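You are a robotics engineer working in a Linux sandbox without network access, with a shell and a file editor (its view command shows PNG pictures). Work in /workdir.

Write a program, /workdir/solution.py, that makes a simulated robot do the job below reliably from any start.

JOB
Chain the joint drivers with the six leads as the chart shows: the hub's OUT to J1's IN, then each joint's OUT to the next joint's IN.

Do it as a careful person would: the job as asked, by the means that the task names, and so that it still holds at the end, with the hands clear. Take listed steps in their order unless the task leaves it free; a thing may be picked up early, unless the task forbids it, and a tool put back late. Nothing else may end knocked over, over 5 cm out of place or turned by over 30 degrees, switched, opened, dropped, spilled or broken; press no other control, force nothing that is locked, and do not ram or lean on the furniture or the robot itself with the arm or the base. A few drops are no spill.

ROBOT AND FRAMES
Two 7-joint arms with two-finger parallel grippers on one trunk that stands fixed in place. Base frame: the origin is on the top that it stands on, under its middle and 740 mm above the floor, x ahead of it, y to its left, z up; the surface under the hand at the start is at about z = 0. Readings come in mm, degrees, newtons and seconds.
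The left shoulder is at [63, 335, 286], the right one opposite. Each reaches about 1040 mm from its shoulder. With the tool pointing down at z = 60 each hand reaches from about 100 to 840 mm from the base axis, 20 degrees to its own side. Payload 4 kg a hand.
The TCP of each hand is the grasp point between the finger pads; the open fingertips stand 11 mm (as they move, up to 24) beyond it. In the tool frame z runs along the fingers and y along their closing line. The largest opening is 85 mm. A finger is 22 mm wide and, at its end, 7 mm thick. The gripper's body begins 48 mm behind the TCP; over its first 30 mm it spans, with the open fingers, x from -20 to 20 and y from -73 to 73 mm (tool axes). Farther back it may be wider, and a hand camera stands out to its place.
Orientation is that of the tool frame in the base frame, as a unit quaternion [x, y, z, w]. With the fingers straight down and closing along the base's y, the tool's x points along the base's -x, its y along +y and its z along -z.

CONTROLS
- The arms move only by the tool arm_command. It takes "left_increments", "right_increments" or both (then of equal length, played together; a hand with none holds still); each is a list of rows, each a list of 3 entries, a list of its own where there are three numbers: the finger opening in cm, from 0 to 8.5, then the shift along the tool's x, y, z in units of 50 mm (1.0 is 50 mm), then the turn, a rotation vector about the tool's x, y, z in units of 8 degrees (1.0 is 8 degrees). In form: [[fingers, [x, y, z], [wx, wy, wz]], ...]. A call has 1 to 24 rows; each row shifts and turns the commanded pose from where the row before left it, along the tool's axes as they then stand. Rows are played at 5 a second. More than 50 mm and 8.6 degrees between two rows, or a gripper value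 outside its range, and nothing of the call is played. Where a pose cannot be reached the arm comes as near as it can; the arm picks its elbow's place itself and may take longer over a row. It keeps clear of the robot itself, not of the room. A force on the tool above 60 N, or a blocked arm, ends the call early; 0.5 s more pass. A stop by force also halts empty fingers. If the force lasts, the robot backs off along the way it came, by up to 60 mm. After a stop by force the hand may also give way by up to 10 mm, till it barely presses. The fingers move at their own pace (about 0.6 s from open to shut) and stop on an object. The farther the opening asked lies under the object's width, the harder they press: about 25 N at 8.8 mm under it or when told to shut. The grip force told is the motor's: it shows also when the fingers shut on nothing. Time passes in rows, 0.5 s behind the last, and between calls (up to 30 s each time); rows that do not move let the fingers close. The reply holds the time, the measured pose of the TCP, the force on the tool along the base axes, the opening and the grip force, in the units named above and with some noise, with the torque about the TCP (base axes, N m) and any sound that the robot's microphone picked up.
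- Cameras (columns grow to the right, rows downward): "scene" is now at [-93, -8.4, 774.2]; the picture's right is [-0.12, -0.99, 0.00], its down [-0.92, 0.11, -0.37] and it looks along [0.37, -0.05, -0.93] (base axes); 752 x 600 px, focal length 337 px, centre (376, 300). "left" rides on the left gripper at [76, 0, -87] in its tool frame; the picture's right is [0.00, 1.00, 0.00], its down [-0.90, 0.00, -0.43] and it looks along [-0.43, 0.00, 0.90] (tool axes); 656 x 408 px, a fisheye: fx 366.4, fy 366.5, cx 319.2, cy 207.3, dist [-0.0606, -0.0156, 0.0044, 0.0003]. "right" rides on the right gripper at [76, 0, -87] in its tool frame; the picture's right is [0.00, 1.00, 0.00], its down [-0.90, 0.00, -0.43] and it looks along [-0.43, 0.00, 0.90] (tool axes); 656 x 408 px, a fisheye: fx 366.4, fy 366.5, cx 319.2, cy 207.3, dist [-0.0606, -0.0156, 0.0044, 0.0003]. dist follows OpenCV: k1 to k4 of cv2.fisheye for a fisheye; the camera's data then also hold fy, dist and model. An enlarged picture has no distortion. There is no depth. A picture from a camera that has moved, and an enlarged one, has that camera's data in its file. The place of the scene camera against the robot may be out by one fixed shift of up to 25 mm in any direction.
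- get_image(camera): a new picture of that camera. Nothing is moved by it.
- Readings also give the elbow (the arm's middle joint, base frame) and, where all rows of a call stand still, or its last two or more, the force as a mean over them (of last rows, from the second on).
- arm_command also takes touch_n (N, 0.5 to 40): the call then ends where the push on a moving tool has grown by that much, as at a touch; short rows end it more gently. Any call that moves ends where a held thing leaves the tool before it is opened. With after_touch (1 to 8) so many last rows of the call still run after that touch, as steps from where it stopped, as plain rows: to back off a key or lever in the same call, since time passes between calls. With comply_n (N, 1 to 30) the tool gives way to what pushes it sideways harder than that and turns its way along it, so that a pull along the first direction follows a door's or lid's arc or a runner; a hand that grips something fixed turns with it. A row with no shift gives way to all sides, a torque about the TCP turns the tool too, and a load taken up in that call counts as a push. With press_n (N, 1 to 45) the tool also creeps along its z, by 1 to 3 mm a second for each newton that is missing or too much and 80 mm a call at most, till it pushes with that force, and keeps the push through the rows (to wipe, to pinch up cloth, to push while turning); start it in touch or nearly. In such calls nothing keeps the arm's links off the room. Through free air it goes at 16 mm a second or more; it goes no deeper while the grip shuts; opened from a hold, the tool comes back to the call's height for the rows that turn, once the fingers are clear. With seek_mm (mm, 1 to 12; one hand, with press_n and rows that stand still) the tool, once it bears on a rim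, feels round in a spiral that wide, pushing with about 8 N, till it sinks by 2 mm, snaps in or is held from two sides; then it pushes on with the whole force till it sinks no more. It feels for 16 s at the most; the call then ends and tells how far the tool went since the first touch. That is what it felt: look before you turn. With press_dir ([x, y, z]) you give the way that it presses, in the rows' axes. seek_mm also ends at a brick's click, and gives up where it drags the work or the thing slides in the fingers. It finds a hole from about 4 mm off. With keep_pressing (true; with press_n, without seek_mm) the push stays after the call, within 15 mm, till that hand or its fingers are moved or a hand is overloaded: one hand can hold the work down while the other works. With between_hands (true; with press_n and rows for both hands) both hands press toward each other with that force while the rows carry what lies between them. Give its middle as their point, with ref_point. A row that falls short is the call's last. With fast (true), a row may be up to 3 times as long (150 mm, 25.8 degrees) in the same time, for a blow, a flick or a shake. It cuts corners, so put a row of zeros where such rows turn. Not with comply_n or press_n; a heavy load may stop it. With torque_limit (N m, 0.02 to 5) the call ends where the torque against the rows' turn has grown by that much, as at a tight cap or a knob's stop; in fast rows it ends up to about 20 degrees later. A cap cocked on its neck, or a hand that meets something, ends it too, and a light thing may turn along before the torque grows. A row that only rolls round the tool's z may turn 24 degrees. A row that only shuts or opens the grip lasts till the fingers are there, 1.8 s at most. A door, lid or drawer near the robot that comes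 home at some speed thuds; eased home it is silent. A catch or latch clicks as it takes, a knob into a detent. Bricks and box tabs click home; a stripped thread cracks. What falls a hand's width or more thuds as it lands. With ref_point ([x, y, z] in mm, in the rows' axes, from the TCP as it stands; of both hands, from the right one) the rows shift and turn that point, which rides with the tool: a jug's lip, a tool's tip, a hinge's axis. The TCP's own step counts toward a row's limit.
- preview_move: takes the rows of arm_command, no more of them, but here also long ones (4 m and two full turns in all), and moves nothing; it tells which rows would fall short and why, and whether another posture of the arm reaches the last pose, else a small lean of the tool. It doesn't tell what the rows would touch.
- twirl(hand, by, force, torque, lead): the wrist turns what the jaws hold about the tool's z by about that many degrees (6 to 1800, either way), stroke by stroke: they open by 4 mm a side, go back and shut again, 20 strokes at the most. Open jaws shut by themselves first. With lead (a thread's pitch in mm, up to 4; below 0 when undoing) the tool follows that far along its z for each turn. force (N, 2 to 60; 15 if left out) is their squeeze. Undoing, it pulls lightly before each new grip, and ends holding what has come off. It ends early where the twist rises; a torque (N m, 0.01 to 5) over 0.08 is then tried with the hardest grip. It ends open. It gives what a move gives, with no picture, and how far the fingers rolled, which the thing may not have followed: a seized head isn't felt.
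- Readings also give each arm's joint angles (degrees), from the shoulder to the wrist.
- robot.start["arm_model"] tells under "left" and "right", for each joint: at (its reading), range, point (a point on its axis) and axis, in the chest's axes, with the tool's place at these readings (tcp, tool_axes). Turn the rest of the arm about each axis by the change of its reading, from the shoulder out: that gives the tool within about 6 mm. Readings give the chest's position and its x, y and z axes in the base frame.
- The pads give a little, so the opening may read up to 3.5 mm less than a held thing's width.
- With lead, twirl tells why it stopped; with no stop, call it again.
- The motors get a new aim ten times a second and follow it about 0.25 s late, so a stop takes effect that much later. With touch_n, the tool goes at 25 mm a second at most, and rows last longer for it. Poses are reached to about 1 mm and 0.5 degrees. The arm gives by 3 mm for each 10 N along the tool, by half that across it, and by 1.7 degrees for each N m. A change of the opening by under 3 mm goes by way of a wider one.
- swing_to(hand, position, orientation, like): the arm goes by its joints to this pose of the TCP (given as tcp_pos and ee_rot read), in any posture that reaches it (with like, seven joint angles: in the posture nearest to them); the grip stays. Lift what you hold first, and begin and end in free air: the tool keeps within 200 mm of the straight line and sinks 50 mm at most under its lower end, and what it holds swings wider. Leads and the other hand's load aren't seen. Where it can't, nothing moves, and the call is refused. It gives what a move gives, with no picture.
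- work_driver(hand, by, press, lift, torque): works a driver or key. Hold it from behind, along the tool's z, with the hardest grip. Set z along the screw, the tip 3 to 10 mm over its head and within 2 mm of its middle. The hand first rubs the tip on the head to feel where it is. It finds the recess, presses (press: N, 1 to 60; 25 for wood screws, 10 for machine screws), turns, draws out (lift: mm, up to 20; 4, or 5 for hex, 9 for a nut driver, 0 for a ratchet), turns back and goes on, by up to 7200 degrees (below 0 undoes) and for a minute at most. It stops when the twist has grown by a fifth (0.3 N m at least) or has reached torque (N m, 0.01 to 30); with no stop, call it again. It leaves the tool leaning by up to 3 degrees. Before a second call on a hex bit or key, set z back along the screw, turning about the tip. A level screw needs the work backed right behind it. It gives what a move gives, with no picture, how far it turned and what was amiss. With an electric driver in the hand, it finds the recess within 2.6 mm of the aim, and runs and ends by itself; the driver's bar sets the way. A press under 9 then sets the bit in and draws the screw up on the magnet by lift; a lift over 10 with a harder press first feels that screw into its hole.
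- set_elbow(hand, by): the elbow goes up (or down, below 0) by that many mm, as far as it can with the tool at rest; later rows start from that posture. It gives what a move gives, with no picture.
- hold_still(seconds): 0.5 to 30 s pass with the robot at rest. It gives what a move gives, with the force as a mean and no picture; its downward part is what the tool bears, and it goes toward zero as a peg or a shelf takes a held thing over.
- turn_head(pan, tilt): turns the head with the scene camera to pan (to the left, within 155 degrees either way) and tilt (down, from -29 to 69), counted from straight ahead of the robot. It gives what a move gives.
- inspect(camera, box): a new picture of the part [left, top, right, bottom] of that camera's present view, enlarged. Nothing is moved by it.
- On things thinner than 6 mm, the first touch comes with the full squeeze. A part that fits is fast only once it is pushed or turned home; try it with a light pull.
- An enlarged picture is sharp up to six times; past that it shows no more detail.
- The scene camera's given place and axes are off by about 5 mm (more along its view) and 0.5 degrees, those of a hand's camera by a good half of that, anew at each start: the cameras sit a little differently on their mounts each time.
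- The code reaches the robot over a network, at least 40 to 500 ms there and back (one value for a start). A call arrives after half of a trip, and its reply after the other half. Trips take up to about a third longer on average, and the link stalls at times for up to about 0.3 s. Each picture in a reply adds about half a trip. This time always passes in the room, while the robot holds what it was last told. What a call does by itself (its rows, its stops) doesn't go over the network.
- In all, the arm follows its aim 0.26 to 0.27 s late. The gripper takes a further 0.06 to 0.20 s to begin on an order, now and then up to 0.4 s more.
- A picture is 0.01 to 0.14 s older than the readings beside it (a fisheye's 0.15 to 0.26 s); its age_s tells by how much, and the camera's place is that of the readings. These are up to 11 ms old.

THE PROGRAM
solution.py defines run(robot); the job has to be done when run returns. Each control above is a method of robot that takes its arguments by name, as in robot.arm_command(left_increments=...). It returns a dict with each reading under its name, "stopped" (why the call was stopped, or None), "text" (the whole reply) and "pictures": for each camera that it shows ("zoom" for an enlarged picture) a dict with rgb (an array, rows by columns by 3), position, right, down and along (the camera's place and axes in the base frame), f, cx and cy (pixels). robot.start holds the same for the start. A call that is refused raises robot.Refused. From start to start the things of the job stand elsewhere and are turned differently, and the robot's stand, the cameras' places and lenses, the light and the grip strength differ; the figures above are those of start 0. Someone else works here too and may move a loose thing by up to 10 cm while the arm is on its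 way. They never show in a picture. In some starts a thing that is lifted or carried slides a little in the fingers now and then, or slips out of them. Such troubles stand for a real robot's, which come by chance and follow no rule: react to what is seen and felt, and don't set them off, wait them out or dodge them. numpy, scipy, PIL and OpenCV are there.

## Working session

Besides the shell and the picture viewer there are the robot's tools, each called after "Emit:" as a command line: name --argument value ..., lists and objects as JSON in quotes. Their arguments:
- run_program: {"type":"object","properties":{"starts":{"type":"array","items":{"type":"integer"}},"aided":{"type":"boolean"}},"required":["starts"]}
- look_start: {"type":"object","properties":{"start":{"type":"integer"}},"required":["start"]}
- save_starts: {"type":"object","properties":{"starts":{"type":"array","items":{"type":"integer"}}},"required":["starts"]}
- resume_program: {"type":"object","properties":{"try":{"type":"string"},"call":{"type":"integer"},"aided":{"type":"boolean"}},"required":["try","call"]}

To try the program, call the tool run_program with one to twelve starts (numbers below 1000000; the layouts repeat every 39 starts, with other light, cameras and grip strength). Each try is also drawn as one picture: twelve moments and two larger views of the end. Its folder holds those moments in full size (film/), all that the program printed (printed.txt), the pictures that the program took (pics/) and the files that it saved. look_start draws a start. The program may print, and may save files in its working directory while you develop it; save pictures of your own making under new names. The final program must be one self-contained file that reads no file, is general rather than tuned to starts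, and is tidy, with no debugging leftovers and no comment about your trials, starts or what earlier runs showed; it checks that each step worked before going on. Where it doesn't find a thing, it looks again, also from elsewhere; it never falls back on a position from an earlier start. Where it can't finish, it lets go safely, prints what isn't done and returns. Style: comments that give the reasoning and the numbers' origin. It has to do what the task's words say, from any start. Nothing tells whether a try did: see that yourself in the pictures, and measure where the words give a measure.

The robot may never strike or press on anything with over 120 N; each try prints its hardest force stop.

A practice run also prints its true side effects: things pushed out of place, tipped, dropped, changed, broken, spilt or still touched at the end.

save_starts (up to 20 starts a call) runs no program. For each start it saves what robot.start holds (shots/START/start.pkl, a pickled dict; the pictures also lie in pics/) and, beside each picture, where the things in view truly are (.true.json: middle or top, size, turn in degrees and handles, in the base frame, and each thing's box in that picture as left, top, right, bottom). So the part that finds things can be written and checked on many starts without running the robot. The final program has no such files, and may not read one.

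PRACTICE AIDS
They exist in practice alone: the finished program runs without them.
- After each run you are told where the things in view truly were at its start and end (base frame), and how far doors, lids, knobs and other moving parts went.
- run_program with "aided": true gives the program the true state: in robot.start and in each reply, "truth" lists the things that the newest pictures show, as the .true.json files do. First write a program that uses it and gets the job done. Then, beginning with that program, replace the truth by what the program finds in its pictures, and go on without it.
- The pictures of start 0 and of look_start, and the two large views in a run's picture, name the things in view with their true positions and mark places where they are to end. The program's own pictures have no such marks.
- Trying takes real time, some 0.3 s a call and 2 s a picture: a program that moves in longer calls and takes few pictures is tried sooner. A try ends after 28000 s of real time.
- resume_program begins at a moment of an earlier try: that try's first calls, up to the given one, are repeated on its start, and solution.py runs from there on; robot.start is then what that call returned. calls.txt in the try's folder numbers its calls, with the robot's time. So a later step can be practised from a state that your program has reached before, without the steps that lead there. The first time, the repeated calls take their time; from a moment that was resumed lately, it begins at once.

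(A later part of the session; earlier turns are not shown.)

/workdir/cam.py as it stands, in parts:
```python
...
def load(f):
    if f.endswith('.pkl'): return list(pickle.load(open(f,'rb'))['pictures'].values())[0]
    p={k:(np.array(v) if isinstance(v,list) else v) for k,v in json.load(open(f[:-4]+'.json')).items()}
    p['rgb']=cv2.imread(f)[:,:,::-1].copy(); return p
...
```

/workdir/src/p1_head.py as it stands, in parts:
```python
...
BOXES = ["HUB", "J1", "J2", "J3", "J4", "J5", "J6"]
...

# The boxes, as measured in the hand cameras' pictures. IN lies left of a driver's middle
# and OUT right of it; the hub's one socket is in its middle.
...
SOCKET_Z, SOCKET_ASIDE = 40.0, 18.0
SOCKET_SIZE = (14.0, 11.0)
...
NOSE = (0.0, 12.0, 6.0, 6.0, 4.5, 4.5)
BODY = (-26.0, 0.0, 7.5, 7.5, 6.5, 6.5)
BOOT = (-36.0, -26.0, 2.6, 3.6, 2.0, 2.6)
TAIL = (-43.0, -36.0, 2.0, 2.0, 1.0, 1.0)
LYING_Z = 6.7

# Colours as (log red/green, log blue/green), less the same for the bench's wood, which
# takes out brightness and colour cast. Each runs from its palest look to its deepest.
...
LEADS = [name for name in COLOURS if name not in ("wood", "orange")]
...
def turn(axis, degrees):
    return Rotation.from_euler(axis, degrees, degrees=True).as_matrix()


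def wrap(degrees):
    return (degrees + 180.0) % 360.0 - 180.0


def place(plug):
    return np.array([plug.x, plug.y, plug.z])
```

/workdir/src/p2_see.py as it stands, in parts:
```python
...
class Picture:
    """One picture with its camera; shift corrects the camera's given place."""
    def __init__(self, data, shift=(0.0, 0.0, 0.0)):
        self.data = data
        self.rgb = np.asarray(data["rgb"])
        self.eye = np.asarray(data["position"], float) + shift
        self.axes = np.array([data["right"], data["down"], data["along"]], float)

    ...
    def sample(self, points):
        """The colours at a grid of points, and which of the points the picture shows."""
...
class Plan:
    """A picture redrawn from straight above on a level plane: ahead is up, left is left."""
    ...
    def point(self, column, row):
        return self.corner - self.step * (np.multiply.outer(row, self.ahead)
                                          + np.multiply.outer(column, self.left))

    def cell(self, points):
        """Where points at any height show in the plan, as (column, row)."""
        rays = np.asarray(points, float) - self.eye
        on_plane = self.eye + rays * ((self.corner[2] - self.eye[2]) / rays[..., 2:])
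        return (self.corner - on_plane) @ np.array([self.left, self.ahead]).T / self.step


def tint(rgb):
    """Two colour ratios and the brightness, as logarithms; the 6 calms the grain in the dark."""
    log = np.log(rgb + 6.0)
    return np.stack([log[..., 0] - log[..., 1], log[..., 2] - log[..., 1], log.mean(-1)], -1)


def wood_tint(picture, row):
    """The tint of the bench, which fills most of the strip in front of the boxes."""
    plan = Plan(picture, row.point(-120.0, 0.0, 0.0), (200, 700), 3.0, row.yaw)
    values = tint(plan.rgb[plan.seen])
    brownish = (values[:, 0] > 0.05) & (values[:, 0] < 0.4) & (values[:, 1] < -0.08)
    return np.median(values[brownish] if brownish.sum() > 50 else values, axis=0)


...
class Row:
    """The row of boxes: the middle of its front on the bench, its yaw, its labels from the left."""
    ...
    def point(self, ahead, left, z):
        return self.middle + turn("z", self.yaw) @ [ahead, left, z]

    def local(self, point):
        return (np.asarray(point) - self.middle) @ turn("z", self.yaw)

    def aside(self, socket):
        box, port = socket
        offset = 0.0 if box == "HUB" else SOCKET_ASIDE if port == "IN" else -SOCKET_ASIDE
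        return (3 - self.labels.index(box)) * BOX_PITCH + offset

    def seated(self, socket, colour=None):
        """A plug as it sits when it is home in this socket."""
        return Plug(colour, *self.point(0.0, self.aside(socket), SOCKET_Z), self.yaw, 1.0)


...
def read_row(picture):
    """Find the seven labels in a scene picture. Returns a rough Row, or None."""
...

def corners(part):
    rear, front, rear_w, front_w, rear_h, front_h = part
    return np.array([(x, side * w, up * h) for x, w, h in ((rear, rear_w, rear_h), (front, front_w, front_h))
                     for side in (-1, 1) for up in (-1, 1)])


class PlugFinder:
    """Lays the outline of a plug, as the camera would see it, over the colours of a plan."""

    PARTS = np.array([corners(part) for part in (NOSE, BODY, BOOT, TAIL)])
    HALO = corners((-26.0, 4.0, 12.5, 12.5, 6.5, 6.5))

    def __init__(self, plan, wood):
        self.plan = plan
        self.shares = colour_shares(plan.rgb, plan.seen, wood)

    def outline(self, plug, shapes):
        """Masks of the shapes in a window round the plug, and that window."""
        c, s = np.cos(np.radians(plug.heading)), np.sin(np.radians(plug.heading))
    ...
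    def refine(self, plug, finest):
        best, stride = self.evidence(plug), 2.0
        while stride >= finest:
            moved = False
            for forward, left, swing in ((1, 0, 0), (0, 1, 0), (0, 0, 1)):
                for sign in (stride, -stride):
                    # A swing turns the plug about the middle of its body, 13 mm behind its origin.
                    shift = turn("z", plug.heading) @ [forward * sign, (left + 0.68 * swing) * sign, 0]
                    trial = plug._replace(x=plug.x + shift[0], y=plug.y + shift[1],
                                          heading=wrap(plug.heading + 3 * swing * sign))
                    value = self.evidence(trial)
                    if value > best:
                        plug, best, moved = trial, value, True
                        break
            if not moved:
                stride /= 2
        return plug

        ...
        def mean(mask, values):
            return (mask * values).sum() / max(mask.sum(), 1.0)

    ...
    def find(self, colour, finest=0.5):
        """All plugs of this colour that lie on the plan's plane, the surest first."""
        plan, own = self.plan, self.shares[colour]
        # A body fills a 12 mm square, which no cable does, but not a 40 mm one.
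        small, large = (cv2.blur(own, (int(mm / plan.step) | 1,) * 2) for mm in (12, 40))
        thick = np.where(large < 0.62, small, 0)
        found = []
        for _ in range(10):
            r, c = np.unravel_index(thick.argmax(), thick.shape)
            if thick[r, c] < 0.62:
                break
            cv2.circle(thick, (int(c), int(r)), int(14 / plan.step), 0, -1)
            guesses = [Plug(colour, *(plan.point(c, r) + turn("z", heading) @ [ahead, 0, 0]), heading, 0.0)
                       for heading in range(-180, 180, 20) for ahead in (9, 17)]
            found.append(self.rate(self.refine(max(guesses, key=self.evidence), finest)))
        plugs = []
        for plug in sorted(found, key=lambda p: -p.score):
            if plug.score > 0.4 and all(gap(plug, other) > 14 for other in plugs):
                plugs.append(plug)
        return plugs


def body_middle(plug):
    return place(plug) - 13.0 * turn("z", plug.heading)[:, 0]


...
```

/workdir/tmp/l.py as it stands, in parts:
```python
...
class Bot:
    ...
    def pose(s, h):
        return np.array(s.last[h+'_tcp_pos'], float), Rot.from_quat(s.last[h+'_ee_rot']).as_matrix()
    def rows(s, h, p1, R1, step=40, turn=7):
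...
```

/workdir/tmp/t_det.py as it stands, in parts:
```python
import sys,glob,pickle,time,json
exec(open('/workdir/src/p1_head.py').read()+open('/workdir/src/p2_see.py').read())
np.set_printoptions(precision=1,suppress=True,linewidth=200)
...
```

View /workdir/tmp/a.png

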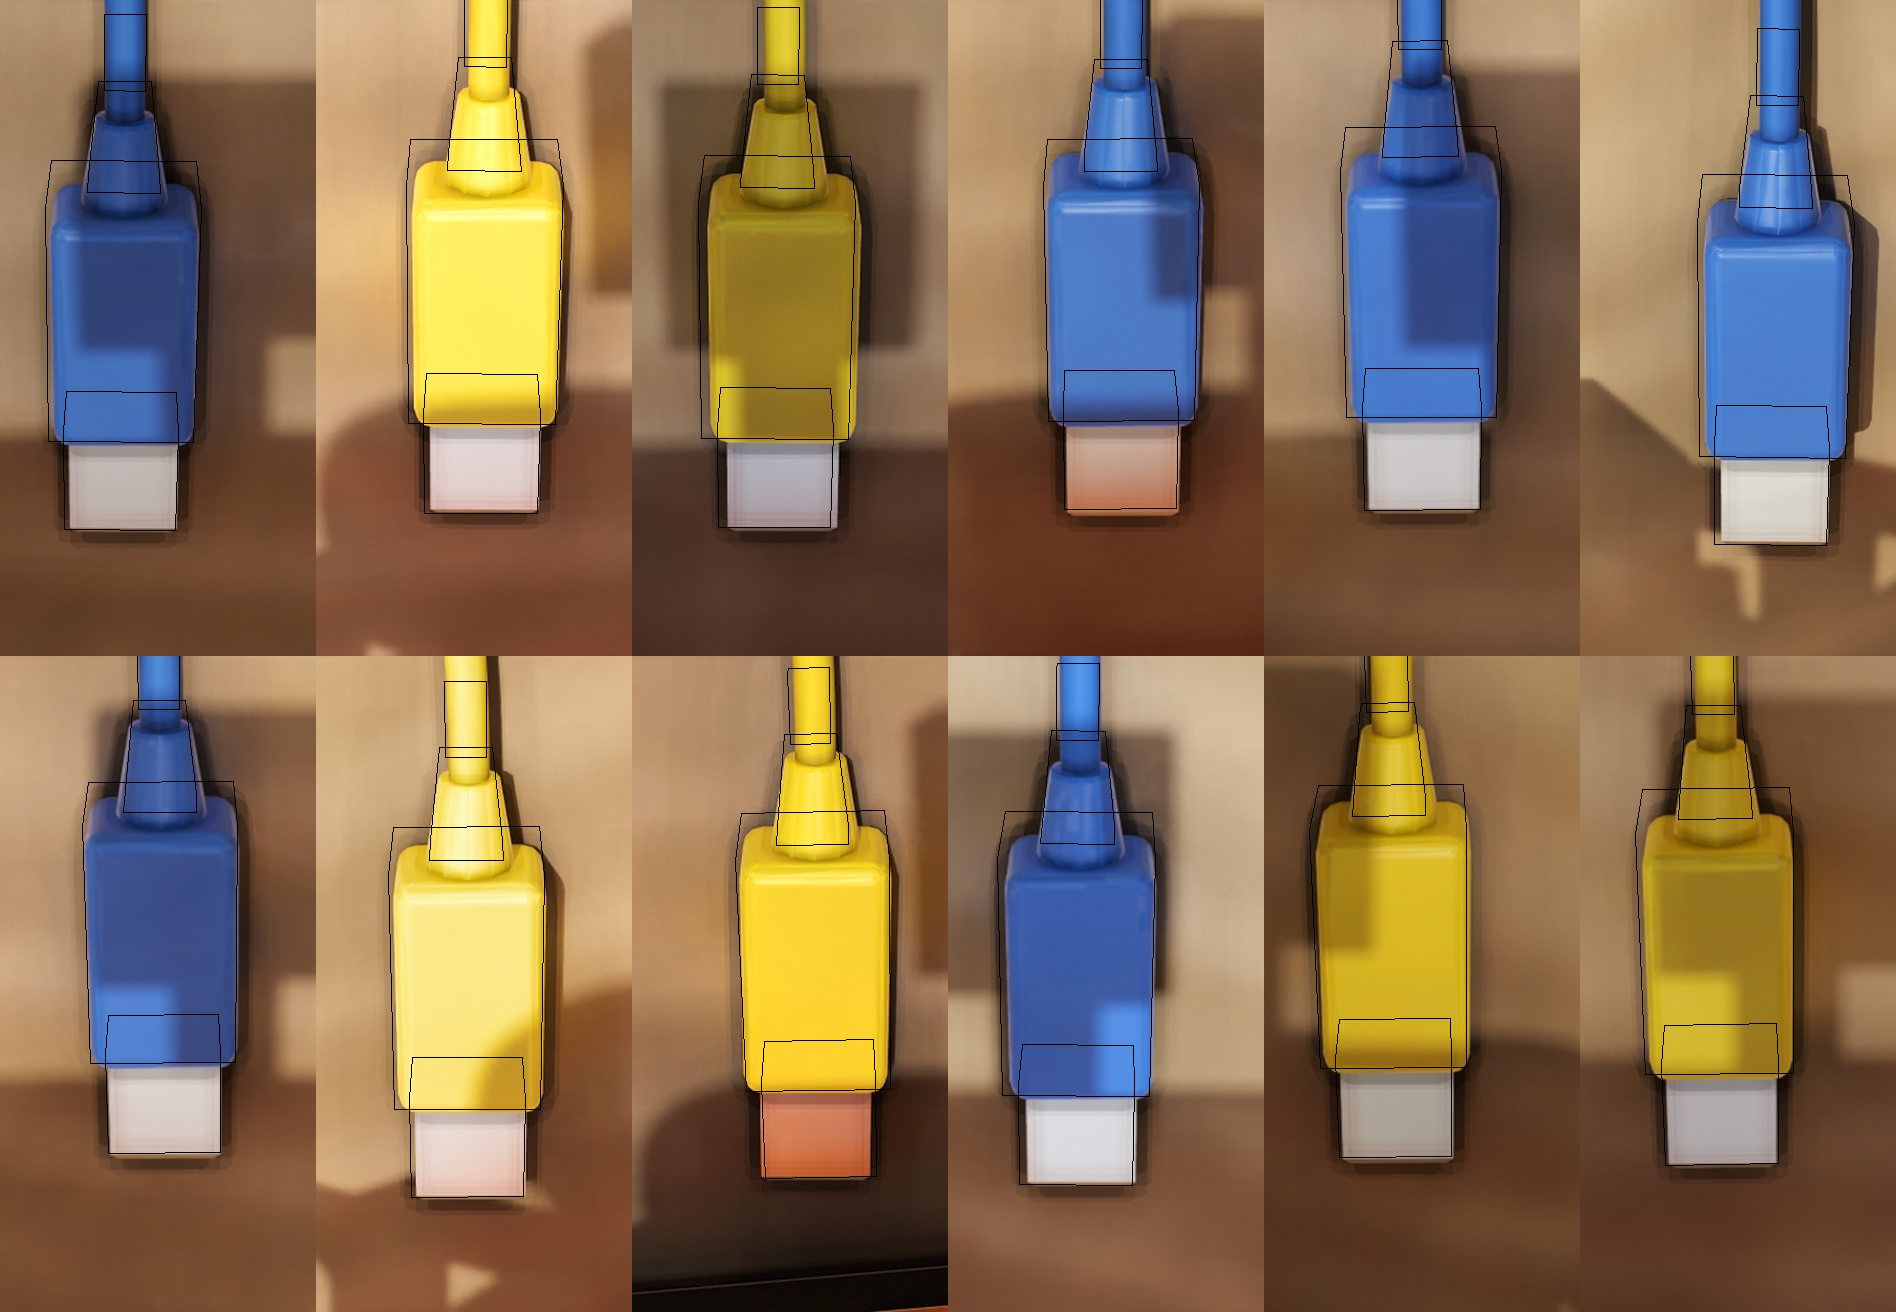

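```bash
cd /workdir && python3 - <<'EOF'
s=open('src/p1_head.py').read()
s=s.replace('''BODY = (-26.0, 0.0, 7.5, 7.5, 6.5, 6.5)
BOOT = (-36.0, -26.0, 2.6, 3.6, 2.0, 2.6)
TAIL = (-43.0, -36.0, 2.0, 2.0, 1.0, 1.0)''','''BODY = (-24.0, 0.0, 7.4, 7.4, 6.2, 6.2)
BOOT = (-34.0, -24.0, 2.8, 4.4, 2.0, 3.0)
TAIL = (-42.0, -34.0, 2.0, 2.0, 1.0, 1.0)''')
s=s.replace('''# Colours as''','''# The gripper: half a finger's width, and how far the tips stand beyond the TCP when the
# fingers are nearly shut.
PAD_HALF, TIP = 11.0, 23.5

# Colours as''')
open('src/p1_head.py','w').write(s)
s=open('src/p2_see.py').read()
s=s.replace('''def corners(part):''','''def mount_error(picture, tcp, axes):
    """How far a hand camera really is from its given place, in tool axes, or None.

    The shut fingers show as two grey strips with a dark seam 2 mm wide between them.
    The seam's end is a known point of the tool, so what it seems to be off is the camera's.
    """
    y, z = np.meshgrid(np.arange(-16, 16, 0.1), np.arange(TIP - 30, TIP + 18, 0.1))
    rgb, _ = picture.sample(tcp + np.stack([np.full_like(y, PAD_HALF), y, z], -1) @ axes.T)
    light = tint(rgb)[..., 2]
    strip = cv2.blur(light, (41, 1))
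    contrast = np.minimum(np.roll(strip, 31, 1), np.roll(strip, -31, 1)) - cv2.blur(light, (19, 1))
    column = 55 + contrast[:200, 55:-55].mean(0).argmax()
    level = np.median(contrast[:200, column])
    if level < 0.2:
        return None
    end = np.cumsum(np.clip(contrast[:, column], 0, level) - level / 2).argmax()
    error = np.array([0.0, -y[0, column], TIP - z[end, 0]])
    # One point tells nothing about a shift along the line of sight.
    sight = np.array([PAD_HALF, 0.0, TIP]) - (picture.eye - tcp) @ axes
    return error - sight * (error @ sight) / (sight @ sight)


def find_sockets(picture, row):
    """The drivers' sockets in a picture taken from above the row, as {socket: place}.

    They show as dark rectangles on orange. The whole pattern is first slid over the
    picture, since the rough row may be 35 mm out; then each rectangle is centred.
    """
    here = row.local(picture.eye)
    plan = Plan(picture, row.point(0.0, here[1], SOCKET_Z), (120, 340), 0.25, row.yaw)
    light = np.log(plan.rgb[..., 0] + 6.0)
    slope = -here[0] / (here[2] - SOCKET_Z)
    size = (np.array([SOCKET_SIZE[0], SOCKET_SIZE[1] * slope]) / plan.step).astype(int) | 1
    inside = cv2.blur(light, tuple(size))
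    sides = [np.roll(cv2.blur(light, box), sign * shift, axis) for sign in (-1, 1)
             for box, shift, axis in (((9, size[1]), size[0] // 2 + 8, 1), ((size[0], 5), size[1] // 2 + 5, 0))]
    darker = np.clip(np.min(sides, axis=0) - inside, 0, 1.5) * plan.seen
    sockets = [(box, port) for box in BOXES[1:] for port in ("IN", "OUT")
               if abs(row.aside((box, port)) - here[1]) < 120]
    if len(sockets) < 2:
        return {}
    cells = [plan.cell(place(row.seated(s))).round().astype(int) for s in sockets]
    reach, wide = int(40 / plan.step), cv2.dilate(darker, np.ones((9, 9)))
    votes = sum(wide[r - reach:r + reach + 1, c - reach:c + reach + 1] for c, r in cells)
    slide = np.array(np.unravel_index(votes.argmax(), votes.shape))[::-1] - reach
    found = {}
    for socket, (c, r) in zip(sockets, cells + slide):
        patch = darker[r - 14:r + 15, c - 14:c + 15]
        if patch.max() > 0.3:
            rows, columns = np.nonzero(patch > 0.85 * patch.max())
            found[socket] = plan.point(c - 14 + columns.mean(), r - 14 + rows.mean())
    return found


def fit_row(row, sightings):
    """The row laid through (socket, place) pairs, or None if they are too few or disagree."""
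    for _ in range(3):
        if len(sightings) < 4:
            return None
        asides = np.array([row.aside(socket) for socket, _ in sightings])
        places = np.array([point[:2] for _, point in sightings])
        stride = np.polyfit(asides, places, 1)[0]
        stride /= np.linalg.norm(stride)
        middles = places - np.outer(asides, stride)
        astray = np.linalg.norm(middles - np.median(middles, axis=0), axis=1)
        if astray.max() < 2.5:
            return Row(middles.mean(0), np.degrees(np.arctan2(-stride[0], stride[1])), row.labels)
        sightings = [s for s, miss in zip(sightings, astray) if miss < astray.max()]
    return None


def corners(part):''')
s=s.replace("corners((-26.0, 4.0, 12.5","corners((-24.0, 4.0, 12.5").replace("13 mm behind","12 mm behind").replace("0.68 * swing","0.63 * swing").replace("- 13.0 * turn","- 12.0 * turn").replace("for ahead in (9, 17)","for ahead in (8, 16)")
open('src/p2_see.py','w').write(s)
EOF
cat > tmp/t_cal.py <<'EOF'
import sys,glob,pickle,time,json
exec(open('/workdir/src/p1_head.py').read()+open('/workdir/src/p2_see.py').read())
np.set_printoptions(precision=1,suppress=True,linewidth=200)
res={};S=[]
for d in sorted(glob.glob('/workdir/runs/010_start*')):
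    row=read_row(Picture(pickle.load(open(f'{d}/s0.pkl','rb'))['pictures']['scene']))
    for h in ('left','right'):
        data=pickle.load(open(f'{d}/{h}_c0z.pkl','rb'))['pictures']['zoom']
        n=pickle.load(open(f'{d}/{h}_c0.pkl','rb'))['pictures'][h]
        A=np.array([n['right'],n['down'],n['along']])
        last=pickle.load(open(f'{d}/{h}_p0_last.pkl','rb')); rp=pickle.load(open(f'{d}/{h}_p0.pkl','rb')); n2=rp['pictures'][h]
        R2=Rotation.from_quat(last[h+'_ee_rot']).as_matrix(); p2=np.array(last[h+'_tcp_pos'])
        T=np.array([n2['right'],n2['down'],n2['along']])@R2; e=(n2['position']-p2)@R2
        R=A.T@T; tcp=n['position']-R@e
        sh=mount_error(Picture(data),tcp,R); sh2=mount_error(Picture(n),tcp,R)
        res[d,h]=sh; S.append(sh)
        p=Picture(n2,R2@sh); wood=wood_tint(p,row)
        F=PlugFinder(Plan(p,(*p2[:2],LYING_Z),(110,110),0.5,np.degrees(np.arctan2(-R2[1,0],-R2[0,0]))),wood)
        gs=[g for c in LEADS for g in F.find(c,0.25)]
        g=min(gs,key=lambda g:np.linalg.norm(body_middle(g)[:2]-p2[:2]))
        tr=[t for t in rp['truth'] if t['name']==g.colour+' plug']
        ctr=place(g)-12*turn('z',g.heading)[:,0]
        t=min(tr,key=lambda t:np.linalg.norm(ctr-t['centre']))
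        si=[]
        for k in ('r0','r1'):
            si+=find_sockets(Picture(pickle.load(open(f'{d}/{h}_{k}.pkl','rb'))['pictures'][h],np.diag([-1,1,-1])@sh),row).items()
        r2=fit_row(row,si)
        print(d[-2:],h[0],sh,sh2,f"{g.score:.2f} {((ctr-t['centre'])@turn('z',g.heading))[:2]} {wrap(g.heading-t['yaw']-90):.1f}",len(si),r2 and (r2.middle[:2],round(float(r2.yaw),2)),sep=' | ')
print(np.mean(S,0))
pickle.dump(res,open('/workdir/tmp/shifts.pkl','wb'))
EOF
python3 tmp/t_cal.py
```

```text
t0 | l | [1.5 3.4 0.9] | [1.3 3.5 0.7] | 0.92 [-4.  -0.3] -0.5 | 10 | (array([265.9, -59.8]), 0.14)
t0 | r | [ 1.8 -2.9  1. ] | [ 1.8 -3.   1. ] | 0.94 [-4.2 -0.8] 0.0 | 8 | (array([265.6, -59.8]), 0.07)
t1 | l | [-0.6 -1.2 -0.4] | [-0.7 -1.2 -0.4] | 0.88 [-3.6 -0.3] -0.2 | 10 | (array([266.2, -60.2]), 0.25)
t1 | r | [-0.7 -0.9 -0.4] | [-0.7 -0.7 -0.4] | 0.92 [-4.1 -0.9] -0.2 | 8 | (array([264. , -60.8]), -0.18)
13 | l | [1.6 1.3 1. ] | [1.1 1.5 0.7] | 0.91 [-4.9 -0.6] -0.5 | 11 | (array([215. , -11.1]), 0.18)
13 | r | [ 2.9 -0.3  1.7] | [2.7 0.3 1.6] | 0.92 [-2.1 -0.2] -0.2 | 9 | (array([216. , -10.3]), -0.02)
18 | l | [ 0.1 -1.6  0. ] | [-0.2 -1.2 -0.1] | 0.96 [-4.8 -0.4] 0.2 | 10 | (array([264.1, -60.7]), -0.01)
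18 | r | [-1.   2.3 -0.6] | [-1.1  2.4 -0.7] | 0.93 [-4.  -0.8] -0.8 | 8 | (array([264.9, -59.4]), -0.1)
25 | l | [-0.6  0.2 -0.4] | [-0.8  0.3 -0.5] | 0.94 [-4.2  0.1] 0.2 | 10 | (array([265.1, -60. ]), -0.08)
25 | r | [ 3.8 -2.4  2.3] | [ 3.7 -2.3  2.2] | 0.90 [-3.1 -0.2] -0.8 | 9 | (array([267.3, -59.2]), 0.04)
27 | l | [ 2.8 -3.8  1.6] | [ 2.8 -3.4  1.6] | 0.92 [-3.7 -0.4] -0.8 | 11 | (array([ 266.1, -110.4]), -0.28)
27 | r | [1.2 1.6 0.7] | [ 5.1 -6.7  3.1] | 0.92 [-3.9 -0.5] -0.2 | 5 | (array([ 266.6, -110.5]), 0.02)
31 | l | [-1.2  0.2 -0.7] | [-1.6  0.1 -0.9] | 0.95 [-4.7  0.2] 1.2 | 12 | (array([264.5, -60.5]), 0.14)
31 | r | [ 0.3 -0.7  0.2] | [ 4.4 -9.7  2.7] | 0.89 [-4.8 -0.2] 0.5 | 8 | (array([265.1, -59.6]), -0.06)
33 | l | [2.3 0.6 1.4] | [ 6.  -7.7  3.5] | 0.90 [-3.5 -0.2] 0.2 | 12 | (array([265.5, -60.5]), -0.08)
33 | r | [-3.  -1.3 -1.8] | [-3.  -0.8 -1.8] | 0.89 [-3.9 -0.7] -0.2 | 9 | (array([265. , -61.2]), 0.02)
35 | l | [ 0.9 -1.8  0.5] | [ 0.8 -2.   0.5] | 0.56 [-4.1  0.4] 1.5 | 12 | (array([215.1, -60.8]), -0.01)
35 | r | [ 0.8 -1.2  0.5] | [ 0.7 -1.1  0.4] | 0.86 [-3.9 -0.9] 0.2 | 7 | (array([215.5, -61.1]), 0.23)
36 | l | [1.2 2.6 0.7] | [1.  2.6 0.6] | 0.94 [-3.7 -0.7] -0.5 | 12 | (array([265.6, -60.9]), 0.12)
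36 | r | [ 1.  -2.6  0.6] | [ 1.  -2.2  0.6] | 0.93 [-3.7 -0.5] 0.0 | 8 | (array([265.2, -60.3]), 0.04)
t8 | l | [-0.8  2.6 -0.5] | [-1.1  2.8 -0.6] | 0.88 [-4.1 -0.3] 0.5 | 11 | (array([214.9, -11.3]), 0.2)
t8 | r | [ 5.2 -2.   3. ] | [ 5.2 -2.   3. ] | 0.95 [-4.4  0.3] -0.5 | 10 | (array([214.9,  -9. ]), -0.14)
t9 | l | [-0.3  2.4 -0.2] | [-0.5  2.7 -0.3] | 0.91 [-4.2 -0.2] 0.0 | 11 | (array([215.4, -10. ]), 0.1)
t9 | r | [ 2.4 -1.9  1.4] | [ 2.2 -1.5  1.3] | 0.94 [-4.1 -0. ] 0.0 | 10 | (array([216.4,  -9.8]), -0.02)
[ 0.9 -0.3  0.5]
```

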